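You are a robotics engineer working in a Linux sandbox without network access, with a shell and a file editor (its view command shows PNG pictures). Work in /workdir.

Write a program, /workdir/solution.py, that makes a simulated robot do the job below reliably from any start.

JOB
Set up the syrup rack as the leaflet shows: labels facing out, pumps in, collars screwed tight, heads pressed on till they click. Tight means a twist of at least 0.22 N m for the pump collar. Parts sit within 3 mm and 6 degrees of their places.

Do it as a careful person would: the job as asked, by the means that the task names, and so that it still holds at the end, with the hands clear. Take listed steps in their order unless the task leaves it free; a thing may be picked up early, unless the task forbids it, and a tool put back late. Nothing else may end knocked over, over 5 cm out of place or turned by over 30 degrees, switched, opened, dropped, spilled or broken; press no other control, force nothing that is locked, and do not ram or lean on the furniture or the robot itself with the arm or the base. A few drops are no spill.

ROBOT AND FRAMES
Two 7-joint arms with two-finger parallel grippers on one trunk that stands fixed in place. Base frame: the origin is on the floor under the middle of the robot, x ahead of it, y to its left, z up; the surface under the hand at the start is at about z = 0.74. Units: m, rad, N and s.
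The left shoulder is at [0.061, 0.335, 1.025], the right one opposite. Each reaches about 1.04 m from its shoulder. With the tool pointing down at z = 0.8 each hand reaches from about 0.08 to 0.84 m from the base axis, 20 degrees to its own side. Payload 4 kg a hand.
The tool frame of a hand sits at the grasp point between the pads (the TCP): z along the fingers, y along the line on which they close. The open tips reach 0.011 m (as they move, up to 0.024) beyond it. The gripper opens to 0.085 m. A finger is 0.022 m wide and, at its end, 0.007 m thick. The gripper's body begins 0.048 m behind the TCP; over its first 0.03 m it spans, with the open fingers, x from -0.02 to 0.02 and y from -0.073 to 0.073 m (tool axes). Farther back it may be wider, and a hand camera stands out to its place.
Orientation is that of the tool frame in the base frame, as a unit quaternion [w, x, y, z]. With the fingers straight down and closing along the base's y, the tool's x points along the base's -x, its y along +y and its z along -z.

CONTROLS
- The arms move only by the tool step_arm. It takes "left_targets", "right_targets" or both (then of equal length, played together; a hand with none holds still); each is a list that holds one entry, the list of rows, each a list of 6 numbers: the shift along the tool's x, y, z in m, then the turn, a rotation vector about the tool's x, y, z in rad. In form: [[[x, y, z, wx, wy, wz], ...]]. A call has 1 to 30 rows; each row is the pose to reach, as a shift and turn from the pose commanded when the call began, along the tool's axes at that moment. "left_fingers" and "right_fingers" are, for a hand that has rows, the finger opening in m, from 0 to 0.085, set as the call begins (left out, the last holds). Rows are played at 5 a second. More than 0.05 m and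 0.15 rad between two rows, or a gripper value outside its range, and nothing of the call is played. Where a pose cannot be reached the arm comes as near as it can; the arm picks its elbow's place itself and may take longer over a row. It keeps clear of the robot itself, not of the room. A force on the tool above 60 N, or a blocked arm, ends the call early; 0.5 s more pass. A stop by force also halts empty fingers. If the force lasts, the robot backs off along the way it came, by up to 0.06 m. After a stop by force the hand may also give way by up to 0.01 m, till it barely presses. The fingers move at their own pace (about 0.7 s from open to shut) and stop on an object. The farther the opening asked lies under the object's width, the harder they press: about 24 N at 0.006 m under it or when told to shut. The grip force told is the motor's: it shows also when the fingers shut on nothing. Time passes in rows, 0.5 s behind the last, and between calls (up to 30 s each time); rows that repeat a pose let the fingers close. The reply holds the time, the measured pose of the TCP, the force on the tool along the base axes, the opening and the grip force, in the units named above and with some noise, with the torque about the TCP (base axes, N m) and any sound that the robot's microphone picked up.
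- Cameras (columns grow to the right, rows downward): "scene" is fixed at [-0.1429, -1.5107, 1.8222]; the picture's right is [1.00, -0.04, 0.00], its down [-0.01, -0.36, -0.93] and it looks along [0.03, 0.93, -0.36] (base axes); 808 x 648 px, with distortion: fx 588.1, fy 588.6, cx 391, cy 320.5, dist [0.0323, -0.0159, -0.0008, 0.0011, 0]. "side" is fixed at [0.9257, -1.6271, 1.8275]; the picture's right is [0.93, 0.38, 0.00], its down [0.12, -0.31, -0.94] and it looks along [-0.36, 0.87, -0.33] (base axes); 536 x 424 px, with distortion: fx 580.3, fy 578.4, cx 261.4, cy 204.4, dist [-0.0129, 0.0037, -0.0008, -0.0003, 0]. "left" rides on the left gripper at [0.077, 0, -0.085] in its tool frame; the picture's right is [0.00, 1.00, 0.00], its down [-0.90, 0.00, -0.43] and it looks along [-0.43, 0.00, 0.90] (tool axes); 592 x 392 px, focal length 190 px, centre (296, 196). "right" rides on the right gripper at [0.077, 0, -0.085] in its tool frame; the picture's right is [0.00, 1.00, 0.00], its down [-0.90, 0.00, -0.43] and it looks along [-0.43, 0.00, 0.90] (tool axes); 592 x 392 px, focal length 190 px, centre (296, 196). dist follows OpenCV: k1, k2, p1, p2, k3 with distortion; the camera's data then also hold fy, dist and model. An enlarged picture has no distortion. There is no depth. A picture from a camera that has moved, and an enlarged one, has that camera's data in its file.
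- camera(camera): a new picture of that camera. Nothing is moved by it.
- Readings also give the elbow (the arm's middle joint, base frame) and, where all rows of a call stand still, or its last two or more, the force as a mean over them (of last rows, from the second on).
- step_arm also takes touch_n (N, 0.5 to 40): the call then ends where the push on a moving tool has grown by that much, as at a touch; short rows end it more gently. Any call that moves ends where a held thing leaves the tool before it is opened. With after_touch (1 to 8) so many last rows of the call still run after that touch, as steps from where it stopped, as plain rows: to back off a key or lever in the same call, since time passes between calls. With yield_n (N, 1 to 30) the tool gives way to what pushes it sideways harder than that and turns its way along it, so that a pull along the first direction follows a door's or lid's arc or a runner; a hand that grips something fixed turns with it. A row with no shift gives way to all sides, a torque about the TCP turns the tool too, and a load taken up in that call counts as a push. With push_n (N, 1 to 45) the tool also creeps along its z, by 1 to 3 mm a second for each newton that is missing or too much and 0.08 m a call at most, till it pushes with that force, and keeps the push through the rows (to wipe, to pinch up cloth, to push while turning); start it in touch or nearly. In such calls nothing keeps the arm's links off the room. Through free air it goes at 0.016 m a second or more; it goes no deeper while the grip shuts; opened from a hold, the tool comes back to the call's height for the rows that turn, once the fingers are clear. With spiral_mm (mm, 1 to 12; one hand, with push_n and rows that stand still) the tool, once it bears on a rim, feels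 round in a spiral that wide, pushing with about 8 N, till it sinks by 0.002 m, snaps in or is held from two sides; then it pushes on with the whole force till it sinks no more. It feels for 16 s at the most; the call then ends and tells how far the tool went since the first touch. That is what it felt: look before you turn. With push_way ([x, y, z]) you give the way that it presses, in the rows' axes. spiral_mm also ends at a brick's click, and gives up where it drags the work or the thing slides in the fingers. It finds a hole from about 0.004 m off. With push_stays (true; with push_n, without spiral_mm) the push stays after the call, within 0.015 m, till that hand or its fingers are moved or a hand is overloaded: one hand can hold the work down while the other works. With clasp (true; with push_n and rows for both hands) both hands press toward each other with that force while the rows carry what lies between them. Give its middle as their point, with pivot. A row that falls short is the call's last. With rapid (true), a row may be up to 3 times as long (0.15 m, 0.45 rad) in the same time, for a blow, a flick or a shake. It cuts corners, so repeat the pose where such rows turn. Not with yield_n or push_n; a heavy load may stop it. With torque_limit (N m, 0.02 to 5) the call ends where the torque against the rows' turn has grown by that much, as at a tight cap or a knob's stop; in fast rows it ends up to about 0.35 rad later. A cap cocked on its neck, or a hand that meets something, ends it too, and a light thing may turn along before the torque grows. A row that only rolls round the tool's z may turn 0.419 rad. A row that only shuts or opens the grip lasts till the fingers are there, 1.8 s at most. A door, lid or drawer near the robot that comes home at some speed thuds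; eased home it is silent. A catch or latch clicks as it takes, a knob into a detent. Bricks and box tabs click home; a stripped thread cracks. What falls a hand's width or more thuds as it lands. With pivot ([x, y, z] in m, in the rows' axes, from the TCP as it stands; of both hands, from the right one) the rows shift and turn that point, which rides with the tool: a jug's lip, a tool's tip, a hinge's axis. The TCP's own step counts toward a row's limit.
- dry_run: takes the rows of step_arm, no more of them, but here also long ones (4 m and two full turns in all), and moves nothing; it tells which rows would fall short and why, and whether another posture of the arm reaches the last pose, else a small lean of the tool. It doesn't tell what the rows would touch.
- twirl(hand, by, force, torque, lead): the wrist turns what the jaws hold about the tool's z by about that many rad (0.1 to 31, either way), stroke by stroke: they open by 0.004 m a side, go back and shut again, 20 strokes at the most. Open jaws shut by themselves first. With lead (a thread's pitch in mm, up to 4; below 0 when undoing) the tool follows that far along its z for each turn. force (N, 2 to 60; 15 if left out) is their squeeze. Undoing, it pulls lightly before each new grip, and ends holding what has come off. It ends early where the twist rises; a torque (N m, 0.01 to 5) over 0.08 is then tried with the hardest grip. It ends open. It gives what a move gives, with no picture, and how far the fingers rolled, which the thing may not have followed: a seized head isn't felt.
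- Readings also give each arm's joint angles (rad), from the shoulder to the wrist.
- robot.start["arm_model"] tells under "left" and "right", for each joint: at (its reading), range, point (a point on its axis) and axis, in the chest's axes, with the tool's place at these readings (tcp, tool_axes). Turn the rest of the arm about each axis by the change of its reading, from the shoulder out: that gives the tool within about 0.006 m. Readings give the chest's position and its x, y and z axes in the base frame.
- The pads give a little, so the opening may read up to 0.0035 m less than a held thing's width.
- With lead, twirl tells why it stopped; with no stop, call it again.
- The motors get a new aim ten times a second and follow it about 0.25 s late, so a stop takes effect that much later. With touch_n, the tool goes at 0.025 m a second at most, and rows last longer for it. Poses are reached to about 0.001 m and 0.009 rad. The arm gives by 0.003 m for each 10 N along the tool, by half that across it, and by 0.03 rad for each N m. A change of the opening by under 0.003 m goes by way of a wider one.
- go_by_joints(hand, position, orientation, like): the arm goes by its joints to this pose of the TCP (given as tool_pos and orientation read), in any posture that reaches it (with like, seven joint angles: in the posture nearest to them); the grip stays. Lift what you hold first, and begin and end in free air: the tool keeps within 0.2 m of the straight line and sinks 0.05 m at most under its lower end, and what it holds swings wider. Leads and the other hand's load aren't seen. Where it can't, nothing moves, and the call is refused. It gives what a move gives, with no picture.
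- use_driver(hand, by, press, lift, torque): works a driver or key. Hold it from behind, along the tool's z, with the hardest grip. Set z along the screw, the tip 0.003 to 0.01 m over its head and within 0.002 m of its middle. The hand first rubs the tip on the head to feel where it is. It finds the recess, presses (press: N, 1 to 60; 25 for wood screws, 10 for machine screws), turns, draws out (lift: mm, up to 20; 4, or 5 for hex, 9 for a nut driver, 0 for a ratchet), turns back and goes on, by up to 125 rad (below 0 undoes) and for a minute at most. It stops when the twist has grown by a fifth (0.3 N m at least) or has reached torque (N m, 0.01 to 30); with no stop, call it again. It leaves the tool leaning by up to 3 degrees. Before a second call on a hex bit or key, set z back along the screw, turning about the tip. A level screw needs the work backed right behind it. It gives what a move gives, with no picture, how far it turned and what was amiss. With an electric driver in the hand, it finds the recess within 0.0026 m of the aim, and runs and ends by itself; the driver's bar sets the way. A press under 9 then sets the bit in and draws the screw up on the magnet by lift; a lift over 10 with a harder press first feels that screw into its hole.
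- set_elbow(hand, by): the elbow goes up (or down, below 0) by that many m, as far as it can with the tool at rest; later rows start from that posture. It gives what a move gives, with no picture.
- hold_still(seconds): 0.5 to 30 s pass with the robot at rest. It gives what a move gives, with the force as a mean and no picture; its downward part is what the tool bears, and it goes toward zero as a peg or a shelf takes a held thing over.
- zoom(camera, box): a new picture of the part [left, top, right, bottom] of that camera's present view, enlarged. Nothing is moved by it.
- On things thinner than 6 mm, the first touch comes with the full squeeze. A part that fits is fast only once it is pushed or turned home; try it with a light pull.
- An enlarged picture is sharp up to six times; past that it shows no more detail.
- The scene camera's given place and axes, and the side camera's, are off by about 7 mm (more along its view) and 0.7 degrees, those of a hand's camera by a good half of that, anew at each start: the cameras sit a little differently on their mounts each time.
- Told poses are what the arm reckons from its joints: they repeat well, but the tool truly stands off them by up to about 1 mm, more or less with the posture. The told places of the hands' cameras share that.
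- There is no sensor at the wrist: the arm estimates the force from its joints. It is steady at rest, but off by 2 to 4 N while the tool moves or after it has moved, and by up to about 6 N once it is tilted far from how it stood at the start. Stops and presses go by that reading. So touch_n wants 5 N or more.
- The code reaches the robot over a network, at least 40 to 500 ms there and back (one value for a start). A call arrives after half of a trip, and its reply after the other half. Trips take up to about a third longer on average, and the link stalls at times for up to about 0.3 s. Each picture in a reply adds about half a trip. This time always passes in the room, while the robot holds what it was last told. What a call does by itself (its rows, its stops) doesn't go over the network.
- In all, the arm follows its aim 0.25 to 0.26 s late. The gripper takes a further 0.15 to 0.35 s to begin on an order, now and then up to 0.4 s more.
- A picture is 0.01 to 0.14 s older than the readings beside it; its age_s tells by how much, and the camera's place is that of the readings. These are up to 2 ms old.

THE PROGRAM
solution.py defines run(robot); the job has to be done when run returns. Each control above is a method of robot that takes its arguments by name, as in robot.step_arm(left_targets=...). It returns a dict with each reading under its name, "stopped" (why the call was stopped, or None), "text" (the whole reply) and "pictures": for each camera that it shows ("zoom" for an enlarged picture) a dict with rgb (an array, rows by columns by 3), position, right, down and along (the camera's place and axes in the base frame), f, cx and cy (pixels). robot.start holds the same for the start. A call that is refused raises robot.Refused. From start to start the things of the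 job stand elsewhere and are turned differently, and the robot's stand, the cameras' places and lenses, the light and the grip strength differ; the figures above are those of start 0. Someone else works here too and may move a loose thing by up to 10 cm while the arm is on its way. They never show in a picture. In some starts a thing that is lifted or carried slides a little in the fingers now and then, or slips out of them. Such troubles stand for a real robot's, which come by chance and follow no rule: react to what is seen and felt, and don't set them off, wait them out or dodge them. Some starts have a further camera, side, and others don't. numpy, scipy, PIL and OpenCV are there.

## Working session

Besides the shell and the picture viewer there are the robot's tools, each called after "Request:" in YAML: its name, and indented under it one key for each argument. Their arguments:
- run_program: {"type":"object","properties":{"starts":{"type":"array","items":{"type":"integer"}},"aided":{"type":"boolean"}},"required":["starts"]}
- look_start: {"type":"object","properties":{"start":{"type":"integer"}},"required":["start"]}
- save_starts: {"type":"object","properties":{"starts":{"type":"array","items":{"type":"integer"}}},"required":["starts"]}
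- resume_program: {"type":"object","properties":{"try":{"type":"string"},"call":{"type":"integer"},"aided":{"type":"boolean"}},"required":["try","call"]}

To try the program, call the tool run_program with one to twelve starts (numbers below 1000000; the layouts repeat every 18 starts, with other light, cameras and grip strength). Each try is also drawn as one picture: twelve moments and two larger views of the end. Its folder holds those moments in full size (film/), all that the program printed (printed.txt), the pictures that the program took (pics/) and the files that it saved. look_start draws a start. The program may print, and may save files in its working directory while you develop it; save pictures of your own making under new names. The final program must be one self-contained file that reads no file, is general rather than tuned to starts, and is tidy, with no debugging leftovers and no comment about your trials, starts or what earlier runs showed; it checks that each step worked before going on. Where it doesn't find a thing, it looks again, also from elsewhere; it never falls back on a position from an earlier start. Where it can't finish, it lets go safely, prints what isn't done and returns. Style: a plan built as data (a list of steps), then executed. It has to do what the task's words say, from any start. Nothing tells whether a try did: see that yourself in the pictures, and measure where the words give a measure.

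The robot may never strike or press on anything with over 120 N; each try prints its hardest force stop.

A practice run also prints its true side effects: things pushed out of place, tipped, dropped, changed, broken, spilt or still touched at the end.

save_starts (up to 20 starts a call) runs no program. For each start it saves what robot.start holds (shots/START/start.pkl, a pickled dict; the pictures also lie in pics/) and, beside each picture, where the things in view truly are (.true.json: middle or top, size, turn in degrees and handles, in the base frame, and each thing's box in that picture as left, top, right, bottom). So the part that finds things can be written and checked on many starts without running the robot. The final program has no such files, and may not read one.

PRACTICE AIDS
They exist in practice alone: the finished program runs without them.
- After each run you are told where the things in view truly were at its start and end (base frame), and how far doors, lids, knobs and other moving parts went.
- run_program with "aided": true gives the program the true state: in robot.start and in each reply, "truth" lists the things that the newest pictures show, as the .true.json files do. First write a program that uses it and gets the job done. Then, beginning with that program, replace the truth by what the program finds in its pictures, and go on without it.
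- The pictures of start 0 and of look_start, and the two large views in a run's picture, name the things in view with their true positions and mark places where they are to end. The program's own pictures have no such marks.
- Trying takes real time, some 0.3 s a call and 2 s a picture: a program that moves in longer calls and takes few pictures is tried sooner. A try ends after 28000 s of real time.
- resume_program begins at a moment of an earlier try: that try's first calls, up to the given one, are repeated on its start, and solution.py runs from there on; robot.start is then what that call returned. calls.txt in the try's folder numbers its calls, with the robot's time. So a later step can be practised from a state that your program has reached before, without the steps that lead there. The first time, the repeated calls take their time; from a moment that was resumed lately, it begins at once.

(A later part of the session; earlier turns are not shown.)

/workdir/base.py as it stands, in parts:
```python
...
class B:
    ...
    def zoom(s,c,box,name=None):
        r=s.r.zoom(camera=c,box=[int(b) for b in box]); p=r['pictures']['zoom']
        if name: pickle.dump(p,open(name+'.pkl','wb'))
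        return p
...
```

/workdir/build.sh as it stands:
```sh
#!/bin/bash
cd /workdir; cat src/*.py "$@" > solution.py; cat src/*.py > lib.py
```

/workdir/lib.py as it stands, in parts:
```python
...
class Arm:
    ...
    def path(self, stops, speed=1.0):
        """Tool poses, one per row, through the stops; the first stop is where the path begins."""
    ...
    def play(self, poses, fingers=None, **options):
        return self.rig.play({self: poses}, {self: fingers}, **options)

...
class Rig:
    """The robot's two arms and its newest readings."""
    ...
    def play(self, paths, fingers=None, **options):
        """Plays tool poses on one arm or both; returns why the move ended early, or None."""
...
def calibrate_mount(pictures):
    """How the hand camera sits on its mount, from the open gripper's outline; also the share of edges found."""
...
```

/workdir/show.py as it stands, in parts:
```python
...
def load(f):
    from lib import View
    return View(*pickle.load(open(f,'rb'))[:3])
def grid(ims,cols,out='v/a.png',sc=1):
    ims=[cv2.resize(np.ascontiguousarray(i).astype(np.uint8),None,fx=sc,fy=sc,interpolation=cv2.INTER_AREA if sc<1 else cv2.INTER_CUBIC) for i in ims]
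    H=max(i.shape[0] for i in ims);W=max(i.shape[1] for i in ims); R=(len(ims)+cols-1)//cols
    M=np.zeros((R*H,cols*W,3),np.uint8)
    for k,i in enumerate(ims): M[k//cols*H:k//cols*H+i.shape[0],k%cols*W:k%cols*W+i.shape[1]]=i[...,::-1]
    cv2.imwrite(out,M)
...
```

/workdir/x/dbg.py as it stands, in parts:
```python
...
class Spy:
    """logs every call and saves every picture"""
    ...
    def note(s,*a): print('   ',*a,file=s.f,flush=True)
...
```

View /workdir/v/a.png

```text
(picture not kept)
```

```bash
cd /workdir && nproc
cat > x/e6.py <<'EOF'
def run(robot):
    raw=robot; robot=Spy(robot); rig=Rig(robot); L,R=rig.arms
    def grab(a,name):
        p=raw.camera(camera=a.name); tr=p.get('truth'); p=p['pictures'][a.name]
        if name=='a':
            a.mount,q=calibrate_mount([raw.start['pictures'][a.name],p]); robot.note(a.mount,q)
        pickle.dump((p,a.mount,a.gap,tr),open(f'{name}{a.name[0]}.pkl','wb'))
        ts=[raw.zoom(camera=a.name,box=[x,y,x+222,y+147])['pictures']['zoom'] for y in(0,122,245) for x in(0,185,370)]
        pickle.dump(ts,open(f'{name}{a.name[0]}_tiles.pkl','wb'))
    for a,y in((L,.3),(R,-.15)):
        g=T(.38,y,1.08,0,28)
        rig.reply=robot.go_by_joints(hand=a.name,position=g[:3,3].tolist(),orientation=np.roll(Rotation.from_matrix(g[:3,:3]).as_quat(),1).tolist(),like=[0,0,0,1.8,0,.9,0]); a.aim=a.tool
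    for a in rig.arms: grab(a,'a')
    rig.play({a:a.path([a.aim,T(.65,y,1.08,0,30)]) for a,y in((L,.36),(R,-.27))})
    for a in rig.arms: grab(a,'b')
    L.play([L.aim])
EOF
./build.sh x/dbg.py x/e6.py; python3 - <<'EOF'
import pickle,numpy as np
P=np.array([[*pickle.load(open(f'shots/{s}/start.pkl','rb'))['left_tool_pos'],*pickle.load(open(f'shots/{s}/start.pkl','rb'))['right_tool_pos']] for s in range(38)])
print(P.min(0),P.max(0))
EOF
```

```text
2
[ 0.3846  0.0367  1.0483  0.3559 -0.3577  1.028 ] [ 0.4908  0.4457  1.1584  0.4894 -0.0342  1.1521]
```

Request:
run_program:
  starts: [0,1,2,3,4,5,6,7,8]
  aided: true

```text
start 0: the program crashed; ended at 0 s after 0 calls; force stops 0; side effects: none; picture: runs/013_start0/film.png
truly, at the start (base frame, m): caramel bottle middle [0.713, 0.585, 0.806], turned -175.0 degrees; pump stem middle [0.66, -0.115, 0.83], turned -90.0 degrees; caramel tag middle [0.535, 0.141, 0.763], turned -90.0 degrees; banana bottle middle [0.859, 0.468, 0.806], turned 149.0 degrees; pump stem middle [0.66, -0.175, 0.83], turned -90.0 degrees; banana tag middle [0.535, 0.297, 0.763], turned -90.0 degrees; cherry bottle middle [0.398, 0.319, 0.806], turned -97.0 degrees; pump stem middle [0.73, -0.115, 0.83], turned -90.0 degrees; cherry tag middle [0.535, 0.063, 0.763], turned -90.0 degrees; mint bottle middle [0.488, 0.454, 0.806], turned 166.0 degrees; pump stem middle [0.73, -0.175, 0.83], turned -90.0 degrees; mint tag middle [0.535, 0.219, 0.763], turned -90.0 degrees; pump collar middle [0.837, 0.39, 0.749], turned -109.0 degrees; pump head middle [0.652, 0.389, 0.752], turned 173.0 degrees; pump collar middle [0.715, 0.483, 0.749], turned 175.0 degrees; pump head middle [0.588, 0.281, 0.752], turned -160.0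 degrees
truly, at the end (base frame, m): caramel bottle middle [0.713, 0.585, 0.806], turned -175.0 degrees; pump stem middle [0.66, -0.115, 0.83], turned -90.0 degrees; caramel tag middle [0.535, 0.141, 0.763], turned -90.0 degrees; banana bottle middle [0.859, 0.468, 0.806], turned 149.0 degrees; pump stem middle [0.66, -0.175, 0.83], turned -90.0 degrees; banana tag middle [0.535, 0.297, 0.763], turned -90.0 degrees; cherry bottle middle [0.398, 0.319, 0.806], turned -97.0 degrees; pump stem middle [0.73, -0.115, 0.83], turned -90.0 degrees; cherry tag middle [0.535, 0.063, 0.763], turned -90.0 degrees; mint bottle middle [0.488, 0.454, 0.806], turned 166.0 degrees; pump stem middle [0.73, -0.175, 0.83], turned -90.0 degrees; mint tag middle [0.535, 0.219, 0.763], turned -90.0 degrees; pump collar middle [0.837, 0.39, 0.749], turned -109.0 degrees; pump head middle [0.652, 0.389, 0.752], turned 173.0 degrees; pump collar middle [0.715, 0.483, 0.749], turned 175.0 degrees; pump head middle [0.588, 0.281, 0.752], turned -160.0 degrees
Traceback (most recent call last):
  File "solution.py", line 784, in run
    g=T(.38,y,1.08,0,28)
      ^
NameError: name 'T' is not defined

start 1: the program crashed; ended at 0 s after 0 calls; force stops 0; side effects: none; picture: runs/013_start1/film.png
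truly, at the start (base frame, m): caramel bottle middle [0.698, 0.345, 0.806], turned 13.0 degrees; pump stem middle [0.66, -0.215, 0.83], turned -90.0 degrees; caramel tag middle [0.535, 0.041, 0.763], turned -90.0 degrees; banana bottle middle [0.553, 0.454, 0.806], turned -39.0 degrees; pump stem middle [0.66, -0.275, 0.83], turned -90.0 degrees; banana tag middle [0.535, 0.197, 0.763], turned -90.0 degrees; cherry bottle middle [0.695, 0.442, 0.806], turned -47.0 degrees; pump stem middle [0.73, -0.215, 0.83], turned -90.0 degrees; cherry tag middle [0.535, -0.037, 0.763], turned -90.0 degrees; mint bottle middle [0.444, 0.083, 0.806], turned -165.0 degrees; pump stem middle [0.73, -0.275, 0.83], turned -90.0 degrees; mint tag middle [0.535, 0.119, 0.763], turned -90.0 degrees; pump collar middle [0.58, 0.28, 0.749], turned 102.0 degrees; pump head middle [0.598, 0.149, 0.752], turned -179.0 degrees; pump collar middle [0.592, -0.092, 0.749], turned 173.0 degrees; pump head middle [0.843, -0.291, 0.752], turned 154.0 degrees
truly, at the end (base frame, m): caramel bottle middle [0.698, 0.345, 0.806], turned 13.0 degrees; pump stem middle [0.66, -0.215, 0.83], turned -90.0 degrees; caramel tag middle [0.535, 0.041, 0.763], turned -90.0 degrees; banana bottle middle [0.553, 0.454, 0.806], turned -39.0 degrees; pump stem middle [0.66, -0.275, 0.83], turned -90.0 degrees; banana tag middle [0.535, 0.197, 0.763], turned -90.0 degrees; cherry bottle middle [0.695, 0.442, 0.806], turned -47.0 degrees; pump stem middle [0.73, -0.215, 0.83], turned -90.0 degrees; cherry tag middle [0.535, -0.037, 0.763], turned -90.0 degrees; mint bottle middle [0.444, 0.083, 0.806], turned -165.0 degrees; pump stem middle [0.73, -0.275, 0.83], turned -90.0 degrees; mint tag middle [0.535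, 0.119, 0.763], turned -90.0 degrees; pump collar middle [0.58, 0.28, 0.749], turned 102.0 degrees; pump head middle [0.598, 0.149, 0.752], turned -179.0 degrees; pump collar middle [0.592, -0.092, 0.749], turned 173.0 degrees; pump head middle [0.843, -0.291, 0.752], turned 154.0 degrees
Traceback (most recent call last):
  File "solution.py", line 784, in run
    g=T(.38,y,1.08,0,28)
      ^
NameError: name 'T' is not defined

start 2: the program crashed; ended at 0 s after 0 calls; force stops 0; side effects: none; picture: runs/013_start2/film.png
truly, at the start (base frame, m): caramel bottle middle [0.401, 0.189, 0.806], turned -82.0 degrees; pump stem middle [0.61, -0.265, 0.83], turned -90.0 degrees; caramel tag middle [0.485, -0.009, 0.763], turned -90.0 degrees; banana bottle middle [0.743, 0.46, 0.806], turned -10.0 degrees; pump stem middle [0.61, -0.325, 0.83], turned -90.0 degrees; banana tag middle [0.485, 0.147, 0.763], turned -90.0 degrees; cherry bottle middle [0.829, 0.316, 0.806], turned 94.0 degrees; pump stem middle [0.68, -0.265, 0.83], turned -90.0 degrees; cherry tag middle [0.485, -0.087, 0.763], turned -90.0 degrees; mint bottle middle [0.385, 0.33, 0.806], turned -18.0 degrees; pump stem middle [0.68, -0.325, 0.83], turned -90.0 degrees; mint tag middle [0.485, 0.069, 0.763], turned -90.0 degrees; pump collar middle [0.714, 0.322, 0.749], turned -171.0 degrees; pump head middle [0.587, -0.032, 0.752], turned 147.0 degrees; pump collar middle [0.552, 0.163, 0.749], turned 119.0 degrees; pump head middle [0.554, -0.115, 0.752], turned -33.0 degrees
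truly, at the end (base frame, m): caramel bottle middle [0.401, 0.189, 0.806], turned -82.0 degrees; pump stem middle [0.61, -0.265, 0.83], turned -90.0 degrees; caramel tag middle [0.485, -0.009, 0.763], turned -90.0 degrees; banana bottle middle [0.743, 0.46, 0.806], turned -10.0 degrees; pump stem middle [0.61, -0.325, 0.83], turned -90.0 degrees; banana tag middle [0.485, 0.147, 0.763], turned -90.0 degrees; cherry bottle middle [0.829, 0.316, 0.806], turned 94.0 degrees; pump stem middle [0.68, -0.265, 0.83], turned -90.0 degrees; cherry tag middle [0.485, -0.087, 0.763], turned -90.0 degrees; mint bottle middle [0.385, 0.33, 0.806], turned -18.0 degrees; pump stem middle [0.68, -0.325, 0.83], turned -90.0 degrees; mint tag middle [0.485, 0.069, 0.763], turned -90.0 degrees; pump collar middle [0.714, 0.322, 0.749], turned -171.0 degrees; pump head middle [0.587, -0.032, 0.752], turned 147.0 degrees; pump collar middle [0.552, 0.163, 0.749], turned 119.0 degrees; pump head middle [0.554, -0.115, 0.752], turned -33.0 degrees
Traceback (most recent call last):
  File "solution.py", line 784, in run
    g=T(.38,y,1.08,0,28)
      ^
NameError: name 'T' is not defined

start 3: the program crashed; ended at 0 s after 0 calls; force stops 0; side effects: none; picture: runs/013_start3/film.png
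truly, at the start (base frame, m): caramel bottle middle [0.598, 0.271, 0.806], turned -148.0 degrees; pump stem middle [0.66, -0.215, 0.83], turned -90.0 degrees; caramel tag middle [0.535, 0.041, 0.763], turned -90.0 degrees; banana bottle middle [0.954, 0.352, 0.806], turned -61.0 degrees; pump stem middle [0.66, -0.275, 0.83], turned -90.0 degrees; banana tag middle [0.535, 0.197, 0.763], turned -90.0 degrees; cherry bottle middle [0.717, 0.461, 0.806], turned 126.0 degrees; pump stem middle [0.73, -0.215, 0.83], turned -90.0 degrees; cherry tag middle [0.535, -0.037, 0.763], turned -90.0 degrees; mint bottle middle [0.649, 0.162, 0.806], turned -111.0 degrees; pump stem middle [0.73, -0.275, 0.83], turned -90.0 degrees; mint tag middle [0.535, 0.119, 0.763], turned -90.0 degrees; pump collar middle [0.747, 0.307, 0.749], turned 130.0 degrees; pump head middle [0.566, -0.284, 0.752], turned 81.0 degrees; pump collar middle [0.586, 0.384, 0.749], turned 126.0 degrees; pump head middle [0.445, 0.002, 0.752], turned 176.0 degrees
truly, at the end (base frame, m): caramel bottle middle [0.598, 0.271, 0.806], turned -148.0 degrees; pump stem middle [0.66, -0.215, 0.83], turned -90.0 degrees; caramel tag middle [0.535, 0.041, 0.763], turned -90.0 degrees; banana bottle middle [0.954, 0.352, 0.806], turned -61.0 degrees; pump stem middle [0.66, -0.275, 0.83], turned -90.0 degrees; banana tag middle [0.535, 0.197, 0.763], turned -90.0 degrees; cherry bottle middle [0.717, 0.461, 0.806], turned 126.0 degrees; pump stem middle [0.73, -0.215, 0.83], turned -90.0 degrees; cherry tag middle [0.535, -0.037, 0.763], turned -90.0 degrees; mint bottle middle [0.649, 0.162, 0.806], turned -111.0 degrees; pump stem middle [0.73, -0.275, 0.83], turned -90.0 degrees; mint tag middle [0.535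, 0.119, 0.763], turned -90.0 degrees; pump collar middle [0.747, 0.307, 0.749], turned 130.0 degrees; pump head middle [0.566, -0.284, 0.752], turned 81.0 degrees; pump collar middle [0.586, 0.384, 0.749], turned 126.0 degrees; pump head middle [0.445, 0.002, 0.752], turned 176.0 degrees
Traceback (most recent call last):
  File "solution.py", line 784, in run
    g=T(.38,y,1.08,0,28)
      ^
NameError: name 'T' is not defined

start 4: the program crashed; ended at 0 s after 0 calls; force stops 0; side effects: none; picture: runs/013_start4/film.png
truly, at the start (base frame, m): caramel bottle middle [0.726, 0.345, 0.806], turned 62.0 degrees; pump stem middle [0.66, -0.265, 0.83], turned -90.0 degrees; caramel tag middle [0.535, -0.009, 0.763], turned -90.0 degrees; banana bottle middle [0.818, 0.261, 0.806], turned -85.0 degrees; pump stem middle [0.66, -0.325, 0.83], turned -90.0 degrees; banana tag middle [0.535, 0.147, 0.763], turned -90.0 degrees; cherry bottle middle [0.496, 0.314, 0.806], turned 156.0 degrees; pump stem middle [0.73, -0.265, 0.83], turned -90.0 degrees; cherry tag middle [0.535, -0.087, 0.763], turned -90.0 degrees; mint bottle middle [0.466, 0.226, 0.806], turned 102.0 degrees; pump stem middle [0.73, -0.325, 0.83], turned -90.0 degrees; mint tag middle [0.535, 0.069, 0.763], turned -90.0 degrees; pump collar middle [0.605, 0.003, 0.749], turned 0.0 degrees; pump head middle [0.626, -0.138, 0.752], turned 78.0 degrees; pump collar middle [0.475, -0.052, 0.749], turned -165.0 degrees; pump head middle [0.582, -0.208, 0.752], turned -76.0 degrees
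truly, at the end (base frame, m): caramel bottle middle [0.726, 0.345, 0.806], turned 62.0 degrees; pump stem middle [0.66, -0.265, 0.83], turned -90.0 degrees; caramel tag middle [0.535, -0.009, 0.763], turned -90.0 degrees; banana bottle middle [0.818, 0.261, 0.806], turned -85.0 degrees; pump stem middle [0.66, -0.325, 0.83], turned -90.0 degrees; banana tag middle [0.535, 0.147, 0.763], turned -90.0 degrees; cherry bottle middle [0.496, 0.314, 0.806], turned 156.0 degrees; pump stem middle [0.73, -0.265, 0.83], turned -90.0 degrees; cherry tag middle [0.535, -0.087, 0.763], turned -90.0 degrees; mint bottle middle [0.466, 0.226, 0.806], turned 102.0 degrees; pump stem middle [0.73, -0.325, 0.83], turned -90.0 degrees; mint tag middle [0.535, 0.069, 0.763], turned -90.0 degrees; pump collar middle [0.605, 0.003, 0.749], turned 0.0 degrees; pump head middle [0.626, -0.138, 0.752], turned 78.0 degrees; pump collar middle [0.475, -0.052, 0.749], turned -165.0 degrees; pump head middle [0.582, -0.208, 0.752], turned -76.0 degrees
Traceback (most recent call last):
  File "solution.py", line 784, in run
    g=T(.38,y,1.08,0,28)
      ^
NameError: name 'T' is not defined

start 5: the program crashed; ended at 0 s after 0 calls; force stops 0; side effects: none; picture: runs/013_start5/film.png
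truly, at the start (base frame, m): caramel bottle middle [0.683, 0.403, 0.806], turned 43.0 degrees; pump stem middle [0.61, -0.215, 0.83], turned -90.0 degrees; caramel tag middle [0.485, 0.041, 0.763], turned -90.0 degrees; banana bottle middle [0.462, 0.46, 0.806], turned -47.0 degrees; pump stem middle [0.61, -0.275, 0.83], turned -90.0 degrees; banana tag middle [0.485, 0.197, 0.763], turned -90.0 degrees; cherry bottle middle [0.508, 0.36, 0.806], turned 27.0 degrees; pump stem middle [0.68, -0.215, 0.83], turned -90.0 degrees; cherry tag middle [0.485, -0.037, 0.763], turned -90.0 degrees; mint bottle middle [0.754, 0.314, 0.806], turned -25.0 degrees; pump stem middle [0.68, -0.275, 0.83], turned -90.0 degrees; mint tag middle [0.485, 0.119, 0.763], turned -90.0 degrees; pump collar middle [0.409, 0.187, 0.749], turned 81.0 degrees; pump head middle [0.564, 0.025, 0.752], turned 178.0 degrees; pump collar middle [0.537, 0.12, 0.749], turned -157.0 degrees; pump head middle [0.427, 0.117, 0.752], turned -7.0 degrees
truly, at the end (base frame, m): caramel bottle middle [0.683, 0.403, 0.806], turned 43.0 degrees; pump stem middle [0.61, -0.215, 0.83], turned -90.0 degrees; caramel tag middle [0.485, 0.041, 0.763], turned -90.0 degrees; banana bottle middle [0.462, 0.46, 0.806], turned -47.0 degrees; pump stem middle [0.61, -0.275, 0.83], turned -90.0 degrees; banana tag middle [0.485, 0.197, 0.763], turned -90.0 degrees; cherry bottle middle [0.508, 0.36, 0.806], turned 27.0 degrees; pump stem middle [0.68, -0.215, 0.83], turned -90.0 degrees; cherry tag middle [0.485, -0.037, 0.763], turned -90.0 degrees; mint bottle middle [0.754, 0.314, 0.806], turned -25.0 degrees; pump stem middle [0.68, -0.275, 0.83], turned -90.0 degrees; mint tag middle [0.485, 0.119,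 0.763], turned -90.0 degrees; pump collar middle [0.409, 0.187, 0.749], turned 81.0 degrees; pump head middle [0.564, 0.025, 0.752], turned 178.0 degrees; pump collar middle [0.537, 0.12, 0.749], turned -157.0 degrees; pump head middle [0.427, 0.117, 0.752], turned -7.0 degrees
Traceback (most recent call last):
  File "solution.py", line 784, in run
    g=T(.38,y,1.08,0,28)
      ^
NameError: name 'T' is not defined

start 6: the program crashed; ended at 0 s after 0 calls; force stops 0; side effects: none; picture: runs/013_start6/film.png
truly, at the start (base frame, m): caramel bottle middle [0.585, 0.41, 0.806], turned -175.0 degrees; pump stem middle [0.66, -0.115, 0.83], turned -90.0 degrees; caramel tag middle [0.535, 0.141, 0.763], turned -90.0 degrees; banana bottle middle [0.701, 0.455, 0.806], turned -53.0 degrees; pump stem middle [0.66, -0.175, 0.83], turned -90.0 degrees; banana tag middle [0.535, 0.297, 0.763], turned -90.0 degrees; cherry bottle middle [0.423, 0.257, 0.806], turned 88.0 degrees; pump stem middle [0.73, -0.115, 0.83], turned -90.0 degrees; cherry tag middle [0.535, 0.063, 0.763], turned -90.0 degrees; mint bottle middle [0.821, 0.52, 0.806], turned 110.0 degrees; pump stem middle [0.73, -0.175, 0.83], turned -90.0 degrees; mint tag middle [0.535, 0.219, 0.763], turned -90.0 degrees; pump collar middle [0.791, 0.397, 0.749], turned -134.0 degrees; pump head middle [0.578, -0.039, 0.752], turned 58.0 degrees; pump collar middle [0.49, -0.047, 0.749], turned -39.0 degrees; pump head middle [0.878, -0.146, 0.752], turned 51.0 degrees
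truly, at the end (base frame, m): caramel bottle middle [0.585, 0.41, 0.806], turned -175.0 degrees; pump stem middle [0.66, -0.115, 0.83], turned -90.0 degrees; caramel tag middle [0.535, 0.141, 0.763], turned -90.0 degrees; banana bottle middle [0.701, 0.455, 0.806], turned -53.0 degrees; pump stem middle [0.66, -0.175, 0.83], turned -90.0 degrees; banana tag middle [0.535, 0.297, 0.763], turned -90.0 degrees; cherry bottle middle [0.423, 0.257, 0.806], turned 88.0 degrees; pump stem middle [0.73, -0.115, 0.83], turned -90.0 degrees; cherry tag middle [0.535, 0.063, 0.763], turned -90.0 degrees; mint bottle middle [0.821, 0.52, 0.806], turned 110.0 degrees; pump stem middle [0.73, -0.175, 0.83], turned -90.0 degrees; mint tag middle [0.535, 0.219, 0.763], turned -90.0 degrees; pump collar middle [0.791, 0.397, 0.749], turned -134.0 degrees; pump head middle [0.578, -0.039, 0.752], turned 58.0 degrees; pump collar middle [0.49, -0.047, 0.749], turned -39.0 degrees; pump head middle [0.878, -0.146, 0.752], turned 51.0 degrees
Traceback (most recent call last):
  File "solution.py", line 784, in run
    g=T(.38,y,1.08,0,28)
      ^
NameError: name 'T' is not defined

start 7: the program crashed; ended at 0 s after 0 calls; force stops 0; side effects: none; picture: runs/013_start7/film.png
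truly, at the start (base frame, m): caramel bottle middle [0.404, 0.102, 0.806], turned -109.0 degrees; pump stem middle [0.66, -0.265, 0.83], turned -90.0 degrees; caramel tag middle [0.535, -0.009, 0.763], turned -90.0 degrees; banana bottle middle [0.548, 0.329, 0.806], turned 104.0 degrees; pump stem middle [0.66, -0.325, 0.83], turned -90.0 degrees; banana tag middle [0.535, 0.147, 0.763], turned -90.0 degrees; cherry bottle middle [0.61, 0.089, 0.806], turned -55.0 degrees; pump stem middle [0.73, -0.265, 0.83], turned -90.0 degrees; cherry tag middle [0.535, -0.087, 0.763], turned -90.0 degrees; mint bottle middle [0.657, 0.249, 0.806], turned 141.0 degrees; pump stem middle [0.73, -0.325, 0.83], turned -90.0 degrees; mint tag middle [0.535, 0.069, 0.763], turned -90.0 degrees; pump collar middle [0.824, 0.375, 0.749], turned -60.0 degrees; pump head middle [0.608, -0.014, 0.752], turned 57.0 degrees; pump collar middle [0.424, -0.083, 0.749], turned 99.0 degrees; pump head middle [0.39, -0.255, 0.752], turned 152.0 degrees
truly, at the end (base frame, m): caramel bottle middle [0.404, 0.102, 0.806], turned -109.0 degrees; pump stem middle [0.66, -0.265, 0.83], turned -90.0 degrees; caramel tag middle [0.535, -0.009, 0.763], turned -90.0 degrees; banana bottle middle [0.548, 0.329, 0.806], turned 104.0 degrees; pump stem middle [0.66, -0.325, 0.83], turned -90.0 degrees; banana tag middle [0.535, 0.147, 0.763], turned -90.0 degrees; cherry bottle middle [0.61, 0.089, 0.806], turned -55.0 degrees; pump stem middle [0.73, -0.265, 0.83], turned -90.0 degrees; cherry tag middle [0.535, -0.087, 0.763], turned -90.0 degrees; mint bottle middle [0.657, 0.249, 0.806], turned 141.0 degrees; pump stem middle [0.73, -0.325, 0.83], turned -90.0 degrees; mint tag middle [0.535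, 0.069, 0.763], turned -90.0 degrees; pump collar middle [0.824, 0.375, 0.749], turned -60.0 degrees; pump head middle [0.608, -0.014, 0.752], turned 57.0 degrees; pump collar middle [0.424, -0.083, 0.749], turned 99.0 degrees; pump head middle [0.39, -0.255, 0.752], turned 152.0 degrees
Traceback (most recent call last):
  File "solution.py", line 784, in run
    g=T(.38,y,1.08,0,28)
      ^
NameError: name 'T' is not defined

start 8: the program crashed; ended at 0 s after 0 calls; force stops 0; side effects: none; picture: runs/013_start8/film.png
truly, at the start (base frame, m): caramel bottle middle [0.311, -0.017, 0.806], turned -67.0 degrees; pump stem middle [0.61, -0.415, 0.83], turned -90.0 degrees; caramel tag middle [0.485, -0.159, 0.763], turned -90.0 degrees; banana bottle middle [0.707, 0.147, 0.806], turned 171.0 degrees; pump stem middle [0.61, -0.475, 0.83], turned -90.0 degrees; banana tag middle [0.485, -0.003, 0.763], turned -90.0 degrees; cherry bottle middle [0.425, 0.245, 0.806], turned 135.0 degrees; pump stem middle [0.68, -0.415, 0.83], turned -90.0 degrees; cherry tag middle [0.485, -0.237, 0.763], turned -90.0 degrees; mint bottle middle [0.621, 0.16, 0.806], turned 177.0 degrees; pump stem middle [0.68, -0.475, 0.83], turned -90.0 degrees; mint tag middle [0.485, -0.081, 0.763], turned -90.0 degrees; pump collar middle [0.808, 0.289, 0.749], turned 18.0 degrees; pump head middle [0.427, -0.31, 0.752], turned -73.0 degrees; pump collar middle [0.705, 0.335, 0.749], turned -121.0 degrees; pump head middle [0.553, -0.103, 0.752], turned 7.0 degrees
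truly, at the end (base frame, m): caramel bottle middle [0.311, -0.017, 0.806], turned -67.0 degrees; pump stem middle [0.61, -0.415, 0.83], turned -90.0 degrees; caramel tag middle [0.485, -0.159, 0.763], turned -90.0 degrees; banana bottle middle [0.707, 0.147, 0.806], turned 171.0 degrees; pump stem middle [0.61, -0.475, 0.83], turned -90.0 degrees; banana tag middle [0.485, -0.003, 0.763], turned -90.0 degrees; cherry bottle middle [0.425, 0.245, 0.806], turned 135.0 degrees; pump stem middle [0.68, -0.415, 0.83], turned -90.0 degrees; cherry tag middle [0.485, -0.237, 0.763], turned -90.0 degrees; mint bottle middle [0.621, 0.16, 0.806], turned 177.0 degrees; pump stem middle [0.68, -0.475, 0.83], turned -90.0 degrees; mint tag middle [0.485, -0.081, 0.763], turned -90.0 degrees; pump collar middle [0.808, 0.289, 0.749], turned 18.0 degrees; pump head middle [0.427, -0.31, 0.752], turned -73.0 degrees; pump collar middle [0.705, 0.335, 0.749], turned -121.0 degrees; pump head middle [0.553, -0.103, 0.752], turned 7.0 degrees
Traceback (most recent call last):
  File "solution.py", line 784, in run
    g=T(.38,y,1.08,0,28)
      ^
NameError: name 'T' is not defined
```

```bash
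cd /workdir && cat > lint.py <<'EOF'
import symtable,sys,builtins
src=open(sys.argv[1]).read(); top=symtable.symtable(src,'s','exec')
have={s.get_name() for s in top.get_symbols() if s.is_assigned() or s.is_imported() or s.is_namespace()}|set(dir(builtins))
used=set()
def walk(t):
    for s in t.get_symbols():
        if s.is_referenced() and (s.is_global() or t is top):
            used.add(s.get_name())
            if s.get_name() not in have and not s.get_name().startswith('__'): print('UNDEFINED',s.get_name(),'in',t.get_name())
    for c in t.get_children(): walk(c)
walk(top)
if len(sys.argv)>2: print('unused',sorted(have-used-set(dir(builtins))))
EOF
echo 'python3 lint.py solution.py' >> build.sh; head -1 x/e3.py >> x/dbg.py; sed -n 6p x/e3.py >> x/dbg.py; tail -2 x/dbg.py; ./build.sh x/dbg.py x/e6.py
```

```text
def T(x,y,z,az,t): return pose([x,y,z],leaning(np.radians(az),np.radians(t)))
def d6(a,b): return np.r_[(a-b)[:3,3]*1e3,np.degrees(turn_of(a[:3,:3]@b[:3,:3].T))].round(2)
```

Request:
run_program:
  starts: [0,3,7,8,9,19]
  aided: true

```text
start 0: the program ran to its end; ended at 30 s after 44 calls; force stops 0; side effects: none; picture: runs/014_start0/film.png
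truly, at the start (base frame, m): caramel bottle middle [0.713, 0.585, 0.806], turned -175.0 degrees; pump stem middle [0.66, -0.115, 0.83], turned -90.0 degrees; caramel tag middle [0.535, 0.141, 0.763], turned -90.0 degrees; banana bottle middle [0.859, 0.468, 0.806], turned 149.0 degrees; pump stem middle [0.66, -0.175, 0.83], turned -90.0 degrees; banana tag middle [0.535, 0.297, 0.763], turned -90.0 degrees; cherry bottle middle [0.398, 0.319, 0.806], turned -97.0 degrees; pump stem middle [0.73, -0.115, 0.83], turned -90.0 degrees; cherry tag middle [0.535, 0.063, 0.763], turned -90.0 degrees; mint bottle middle [0.488, 0.454, 0.806], turned 166.0 degrees; pump stem middle [0.73, -0.175, 0.83], turned -90.0 degrees; mint tag middle [0.535, 0.219, 0.763], turned -90.0 degrees; pump collar middle [0.837, 0.39, 0.749], turned -109.0 degrees; pump head middle [0.652, 0.389, 0.752], turned 173.0 degrees; pump collar middle [0.715, 0.483, 0.749], turned 175.0 degrees; pump head middle [0.588, 0.281, 0.752], turned -160.0 degrees
truly, at the end (base frame, m): caramel bottle middle [0.713, 0.585, 0.806], turned -175.0 degrees; pump stem middle [0.66, -0.115, 0.83], turned -90.0 degrees; caramel tag middle [0.535, 0.141, 0.763], turned -90.0 degrees; banana bottle middle [0.859, 0.468, 0.806], turned 149.0 degrees; pump stem middle [0.66, -0.175, 0.83], turned -90.0 degrees; banana tag middle [0.535, 0.297, 0.763], turned -90.0 degrees; cherry bottle middle [0.398, 0.319, 0.806], turned -97.0 degrees; pump stem middle [0.73, -0.115, 0.83], turned -90.0 degrees; cherry tag middle [0.535, 0.063, 0.763], turned -90.0 degrees; mint bottle middle [0.488, 0.454, 0.806], turned 166.0 degrees; pump stem middle [0.73, -0.175, 0.83], turned -90.0 degrees; mint tag middle [0.535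, 0.219, 0.763], turned -90.0 degrees; pump collar middle [0.837, 0.39, 0.749], turned -109.0 degrees; pump head middle [0.652, 0.389, 0.752], turned 173.0 degrees; pump collar middle [0.715, 0.483, 0.749], turned 175.0 degrees; pump head middle [0.588, 0.281, 0.752], turned -160.0 degrees

start 3: the program ran to its end; ended at 26 s after 44 calls; force stops 0; side effects: none; picture: runs/014_start3/film.png
truly, at the start (base frame, m): caramel bottle middle [0.598, 0.271, 0.806], turned -148.0 degrees; pump stem middle [0.66, -0.215, 0.83], turned -90.0 degrees; caramel tag middle [0.535, 0.041, 0.763], turned -90.0 degrees; banana bottle middle [0.954, 0.352, 0.806], turned -61.0 degrees; pump stem middle [0.66, -0.275, 0.83], turned -90.0 degrees; banana tag middle [0.535, 0.197, 0.763], turned -90.0 degrees; cherry bottle middle [0.717, 0.461, 0.806], turned 126.0 degrees; pump stem middle [0.73, -0.215, 0.83], turned -90.0 degrees; cherry tag middle [0.535, -0.037, 0.763], turned -90.0 degrees; mint bottle middle [0.649, 0.162, 0.806], turned -111.0 degrees; pump stem middle [0.73, -0.275, 0.83], turned -90.0 degrees; mint tag middle [0.535, 0.119, 0.763], turned -90.0 degrees; pump collar middle [0.747, 0.307, 0.749], turned 130.0 degrees; pump head middle [0.566, -0.284, 0.752], turned 81.0 degrees; pump collar middle [0.586, 0.384, 0.749], turned 126.0 degrees; pump head middle [0.445, 0.002, 0.752], turned 176.0 degrees
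truly, at the end (base frame, m): caramel bottle middle [0.598, 0.271, 0.806], turned -148.0 degrees; pump stem middle [0.66, -0.215, 0.83], turned -90.0 degrees; caramel tag middle [0.535, 0.041, 0.763], turned -90.0 degrees; banana bottle middle [0.954, 0.352, 0.806], turned -61.0 degrees; pump stem middle [0.66, -0.275, 0.83], turned -90.0 degrees; banana tag middle [0.535, 0.197, 0.763], turned -90.0 degrees; cherry bottle middle [0.717, 0.461, 0.806], turned 126.0 degrees; pump stem middle [0.73, -0.215, 0.83], turned -90.0 degrees; cherry tag middle [0.535, -0.037, 0.763], turned -90.0 degrees; mint bottle middle [0.649, 0.162, 0.806], turned -111.0 degrees; pump stem middle [0.73, -0.275, 0.83], turned -90.0 degrees; mint tag middle [0.535, 0.119, 0.763], turned -90.0 degrees; pump collar middle [0.747, 0.307, 0.749], turned 130.0 degrees; pump head middle [0.566, -0.284, 0.752], turned 81.0 degrees; pump collar middle [0.586, 0.384, 0.749], turned 126.0 degrees; pump head middle [0.445, 0.002, 0.752], turned 176.0 degrees

start 7: the program ran to its end; ended at 34 s after 44 calls; force stops 0; side effects: none; picture: runs/014_start7/film.png
truly, at the start (base frame, m): caramel bottle middle [0.404, 0.102, 0.806], turned -109.0 degrees; pump stem middle [0.66, -0.265, 0.83], turned -90.0 degrees; caramel tag middle [0.535, -0.009, 0.763], turned -90.0 degrees; banana bottle middle [0.548, 0.329, 0.806], turned 104.0 degrees; pump stem middle [0.66, -0.325, 0.83], turned -90.0 degrees; banana tag middle [0.535, 0.147, 0.763], turned -90.0 degrees; cherry bottle middle [0.61, 0.089, 0.806], turned -55.0 degrees; pump stem middle [0.73, -0.265, 0.83], turned -90.0 degrees; cherry tag middle [0.535, -0.087, 0.763], turned -90.0 degrees; mint bottle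 middle [0.657, 0.249, 0.806], turned 141.0 degrees; pump stem middle [0.73, -0.325, 0.83], turned -90.0 degrees; mint tag middle [0.535, 0.069, 0.763], turned -90.0 degrees; pump collar middle [0.824, 0.375, 0.749], turned -60.0 degrees; pump head middle [0.608, -0.014, 0.752], turned 57.0 degrees; pump collar middle [0.424, -0.083, 0.749], turned 99.0 degrees; pump head middle [0.39, -0.255, 0.752], turned 152.0 degrees
truly, at the end (base frame, m): caramel bottle middle [0.404, 0.102, 0.806], turned -109.0 degrees; pump stem middle [0.66, -0.265, 0.83], turned -90.0 degrees; caramel tag middle [0.535, -0.009, 0.763], turned -90.0 degrees; banana bottle middle [0.548, 0.329, 0.806], turned 104.0 degrees; pump stem middle [0.66, -0.325, 0.83], turned -90.0 degrees; banana tag middle [0.535, 0.147, 0.763], turned -90.0 degrees; cherry bottle middle [0.61, 0.089, 0.806], turned -55.0 degrees; pump stem middle [0.73, -0.265, 0.83], turned -90.0 degrees; cherry tag middle [0.535, -0.087, 0.763], turned -90.0 degrees; mint bottle middle [0.657, 0.249, 0.806], turned 141.0 degrees; pump stem middle [0.73, -0.325, 0.83], turned -90.0 degrees; mint tag middle [0.535, 0.069, 0.763], turned -90.0 degrees; pump collar middle [0.824, 0.375, 0.749], turned -60.0 degrees; pump head middle [0.608, -0.014, 0.752], turned 57.0 degrees; pump collar middle [0.424, -0.083, 0.749], turned 99.0 degrees; pump head middle [0.39, -0.255, 0.752], turned 152.0 degrees

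start 8: the program ran to its end; ended at 44 s after 44 calls; force stops 0; side effects: none; picture: runs/014_start8/film.png
truly, at the start (base frame, m): caramel bottle middle [0.311, -0.017, 0.806], turned -67.0 degrees; pump stem middle [0.61, -0.415, 0.83], turned -90.0 degrees; caramel tag middle [0.485, -0.159, 0.763], turned -90.0 degrees; banana bottle middle [0.707, 0.147, 0.806], turned 171.0 degrees; pump stem middle [0.61, -0.475, 0.83], turned -90.0 degrees; banana tag middle [0.485, -0.003, 0.763], turned -90.0 degrees; cherry bottle middle [0.425, 0.245, 0.806], turned 135.0 degrees; pump stem middle [0.68, -0.415, 0.83], turned -90.0 degrees; cherry tag middle [0.485, -0.237, 0.763], turned -90.0 degrees; mint bottle middle [0.621, 0.16, 0.806], turned 177.0 degrees; pump stem middle [0.68, -0.475, 0.83], turned -90.0 degrees; mint tag middle [0.485, -0.081, 0.763], turned -90.0 degrees; pump collar middle [0.808, 0.289, 0.749], turned 18.0 degrees; pump head middle [0.427, -0.31, 0.752], turned -73.0 degrees; pump collar middle [0.705, 0.335, 0.749], turned -121.0 degrees; pump head middle [0.553, -0.103, 0.752], turned 7.0 degrees
truly, at the end (base frame, m): caramel bottle middle [0.311, -0.017, 0.806], turned -67.0 degrees; pump stem middle [0.61, -0.415, 0.83], turned -90.0 degrees; caramel tag middle [0.485, -0.159, 0.763], turned -90.0 degrees; banana bottle middle [0.707, 0.147, 0.806], turned 171.0 degrees; pump stem middle [0.61, -0.475, 0.83], turned -90.0 degrees; banana tag middle [0.485, -0.003, 0.763], turned -90.0 degrees; cherry bottle middle [0.425, 0.245, 0.806], turned 135.0 degrees; pump stem middle [0.68, -0.415, 0.83], turned -90.0 degrees; cherry tag middle [0.485, -0.237, 0.763], turned -90.0 degrees; mint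 bottle middle [0.621, 0.16, 0.806], turned 177.0 degrees; pump stem middle [0.68, -0.475, 0.83], turned -90.0 degrees; mint tag middle [0.485, -0.081, 0.763], turned -90.0 degrees; pump collar middle [0.808, 0.289, 0.749], turned 18.0 degrees; pump head middle [0.427, -0.31, 0.752], turned -73.0 degrees; pump collar middle [0.705, 0.335, 0.749], turned -121.0 degrees; pump head middle [0.553, -0.103, 0.752], turned 7.0 degrees

start 9: the program ran to its end; ended at 47 s after 44 calls; force stops 0; side effects: none; picture: runs/014_start9/film.png
truly, at the start (base frame, m): caramel bottle middle [0.642, 0.359, 0.806], turned 164.0 degrees; pump stem middle [0.66, -0.265, 0.83], turned -90.0 degrees; caramel tag middle [0.535, -0.009, 0.763], turned -90.0 degrees; banana bottle middle [0.739, 0.436, 0.806], turned -121.0 degrees; pump stem middle [0.66, -0.325, 0.83], turned -90.0 degrees; banana tag middle [0.535, 0.147, 0.763], turned -90.0 degrees; cherry bottle middle [0.723, 0.276, 0.806], turned 47.0 degrees; pump stem middle [0.73, -0.265, 0.83], turned -90.0 degrees; cherry tag middle [0.535, -0.087, 0.763], turned -90.0 degrees; mint bottle middle [0.482, 0.241, 0.806], turned 174.0 degrees; pump stem middle [0.73, -0.325, 0.83], turned -90.0 degrees; mint tag middle [0.535, 0.069, 0.763], turned -90.0 degrees; pump collar middle [0.814, 0.314, 0.749], turned 52.0 degrees; pump head middle [0.662, -0.071, 0.752], turned -10.0 degrees; pump collar middle [0.433, -0.023, 0.749], turned -24.0 degrees; pump head middle [0.628, 0.012, 0.752], turned 163.0 degrees
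truly, at the end (base frame, m): caramel bottle middle [0.642, 0.359, 0.806], turned 164.0 degrees; pump stem middle [0.66, -0.265, 0.83], turned -90.0 degrees; caramel tag middle [0.535, -0.009, 0.763], turned -90.0 degrees; banana bottle middle [0.739, 0.436, 0.806], turned -121.0 degrees; pump stem middle [0.66, -0.325, 0.83], turned -90.0 degrees; banana tag middle [0.535, 0.147, 0.763], turned -90.0 degrees; cherry bottle middle [0.723, 0.276, 0.806], turned 47.0 degrees; pump stem middle [0.73, -0.265, 0.83], turned -90.0 degrees; cherry tag middle [0.535, -0.087, 0.763], turned -90.0 degrees; mint bottle middle [0.482, 0.241, 0.806], turned 174.0 degrees; pump stem middle [0.73, -0.325, 0.83], turned -90.0 degrees; mint tag middle [0.535, 0.069, 0.763], turned -90.0 degrees; pump collar middle [0.814, 0.314, 0.749], turned 52.0 degrees; pump head middle [0.662, -0.071, 0.752], turned -10.0 degrees; pump collar middle [0.433, -0.023, 0.749], turned -24.0 degrees; pump head middle [0.628, 0.012, 0.752], turned 163.0 degrees

start 19: the program ran to its end; ended at 37 s after 44 calls; force stops 0; side effects: none; picture: runs/014_start19/film.png
truly, at the start (base frame, m): caramel bottle middle [0.698, 0.345, 0.806], turned 13.0 degrees; pump stem middle [0.66, -0.215, 0.83], turned -90.0 degrees; caramel tag middle [0.535, 0.041, 0.763], turned -90.0 degrees; banana bottle middle [0.553, 0.454, 0.806], turned -39.0 degrees; pump stem middle [0.66, -0.275, 0.83], turned -90.0 degrees; banana tag middle [0.535, 0.197, 0.763], turned -90.0 degrees; cherry bottle middle [0.695, 0.442, 0.806], turned -47.0 degrees; pump stem middle [0.73, -0.215, 0.83], turned -90.0 degrees; cherry tag middle [0.535, -0.037, 0.763], turned -90.0 degrees; mint bottle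 middle [0.444, 0.083, 0.806], turned -165.0 degrees; pump stem middle [0.73, -0.275, 0.83], turned -90.0 degrees; mint tag middle [0.535, 0.119, 0.763], turned -90.0 degrees; pump collar middle [0.58, 0.28, 0.749], turned 102.0 degrees; pump head middle [0.598, 0.149, 0.752], turned -179.0 degrees; pump collar middle [0.592, -0.092, 0.749], turned 173.0 degrees; pump head middle [0.843, -0.291, 0.752], turned 154.0 degrees
truly, at the end (base frame, m): caramel bottle middle [0.698, 0.345, 0.806], turned 13.0 degrees; pump stem middle [0.66, -0.215, 0.83], turned -90.0 degrees; caramel tag middle [0.535, 0.041, 0.763], turned -90.0 degrees; banana bottle middle [0.553, 0.454, 0.806], turned -39.0 degrees; pump stem middle [0.66, -0.275, 0.83], turned -90.0 degrees; banana tag middle [0.535, 0.197, 0.763], turned -90.0 degrees; cherry bottle middle [0.695, 0.442, 0.806], turned -47.0 degrees; pump stem middle [0.73, -0.215, 0.83], turned -90.0 degrees; cherry tag middle [0.535, -0.037, 0.763], turned -90.0 degrees; mint bottle middle [0.444, 0.083, 0.806], turned -165.0 degrees; pump stem middle [0.73, -0.275, 0.83], turned -90.0 degrees; mint tag middle [0.535, 0.119, 0.763], turned -90.0 degrees; pump collar middle [0.58, 0.28, 0.749], turned 102.0 degrees; pump head middle [0.598, 0.149, 0.752], turned -179.0 degrees; pump collar middle [0.592, -0.092, 0.749], turned 173.0 degrees; pump head middle [0.843, -0.291, 0.752], turned 154.0 degrees
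```

```bash
cd /workdir; for s in 0 8 19; do cat runs/014_start$s/log.txt | sed 's/ F\[[^]]*\] T\[[^]]*\]//g; s/position.*like[^|]*//' | cut -c1-220; done; python3 - <<'EOF'
import pickle,show
ims=[pickle.load(open(f'runs/014_start{s}/{a}.pkl','rb'))[0]['rgb'] for s in(0,8) for a in('al','bl','ar')]
show.grid(ims,3)
EOF
```

```text
1 t=8.1/8/0 go_b hand=left | [0.38,0.3005,1.0796] g0.0853/0.0 q[0.1,-0.3,-0.1,2.1,0.1,0.9,-0.2] 
2 t=18.1/19/0 go_b hand=right | [0.3801,-0.1498,1.0801] g0.0853/0.0 q[0.0,-0.1,-0.7,2.0,0.3,0.9,-0.8] 
    [ 0.001  -0.0003 -0.0078  0.0002  0.0027 -0.0016] 0.9050925925925926
    [-0.0005 -0.0004  0.0073 -0.0047  0.0031  0.0003] 0.6828703703703703
3 t=24.6/41/0 step L=7 R=7 | [0.65,0.3594,1.0812] g0.0853/0.1 q[-0.0,0.3,0.1,1.5,-0.1,0.8,0.1] [0.6484,-0.2707,1.082] g0.0853/0.0 q[-0.2,0.4,-0.5,1.5,0.4,0.8,-0.4] 
4 t=29.6/56/1 step L=1 | [0.6499,0.3592,1.0802] g0.0853/0.1 q[-0.0,0.3,0.1,1.5,-0.1,0.8,0.1] 
1 t=8.4/7/0 go_b hand=left | [0.3806,0.2999,1.0806] g0.0852/0.1 q[0.0,-0.3,-0.1,2.1,0.0,0.9,-0.1] 
2 t=18.9/18/0 go_b hand=right | [0.3801,-0.1502,1.0799] g0.0852/0.1 q[-0.0,-0.1,-0.7,2.0,0.3,0.9,-0.8] 
    [-0.0021  0.0012 -0.0017 -0.0046  0.0013  0.0006] 0.8680555555555556
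    [ 0.0023  0.0018 -0.0055 -0.0044 -0.0061 -0.0059] 0.8564814814814815
3 t=31.9/41/0 step L=7 R=7 | [0.6484,0.3606,1.0798] g0.0852/0.1 q[-0.1,0.3,0.0,1.5,-0.1,0.8,0.1] [0.6495,-0.2696,1.0814] g0.0852/0.0 q[-0.2,0.4,-0.5,1.5,0.3,0.8,-0.4] 
4 t=43.9/66/1 step L=1 | [0.6494,0.3612,1.0797] g0.0852/0.1 q[-0.1,0.3,0.0,1.5,-0.1,0.8,0.1] 
1 t=9.0/9/0 go_b hand=left | [0.3803,0.2999,1.0802] g0.0851/0.0 q[0.0,-0.3,-0.1,2.1,0.0,0.9,-0.1] 
2 t=19.4/20/0 go_b hand=right | [0.3799,-0.1501,1.0803] g0.0851/0.0 q[-0.0,-0.1,-0.7,2.0,0.3,0.9,-0.8] 
    [ 0.0013  0.0011  0.0001  0.0067 -0.008  -0.0032] 0.8032407407407407
    [-0.0014  0.0038  0.0047 -0.001   0.0008  0.007 ] 0.7523148148148148
3 t=28.9/46/0 step L=7 R=7 | [0.6486,0.3607,1.0796] g0.0851/0.1 q[-0.1,0.3,0.0,1.5,-0.1,0.8,0.1] [0.6496,-0.2695,1.0807] g0.0851/0.1 q[-0.2,0.4,-0.5,1.5,0.4,0.8,-0.4] 
4 t=36.9/64/1 step L=1 | [0.6495,0.3607,1.0782] g0.0851/0.2 q[-0.1,0.3,0.0,1.5,-0.1,0.8,0.1] 
```

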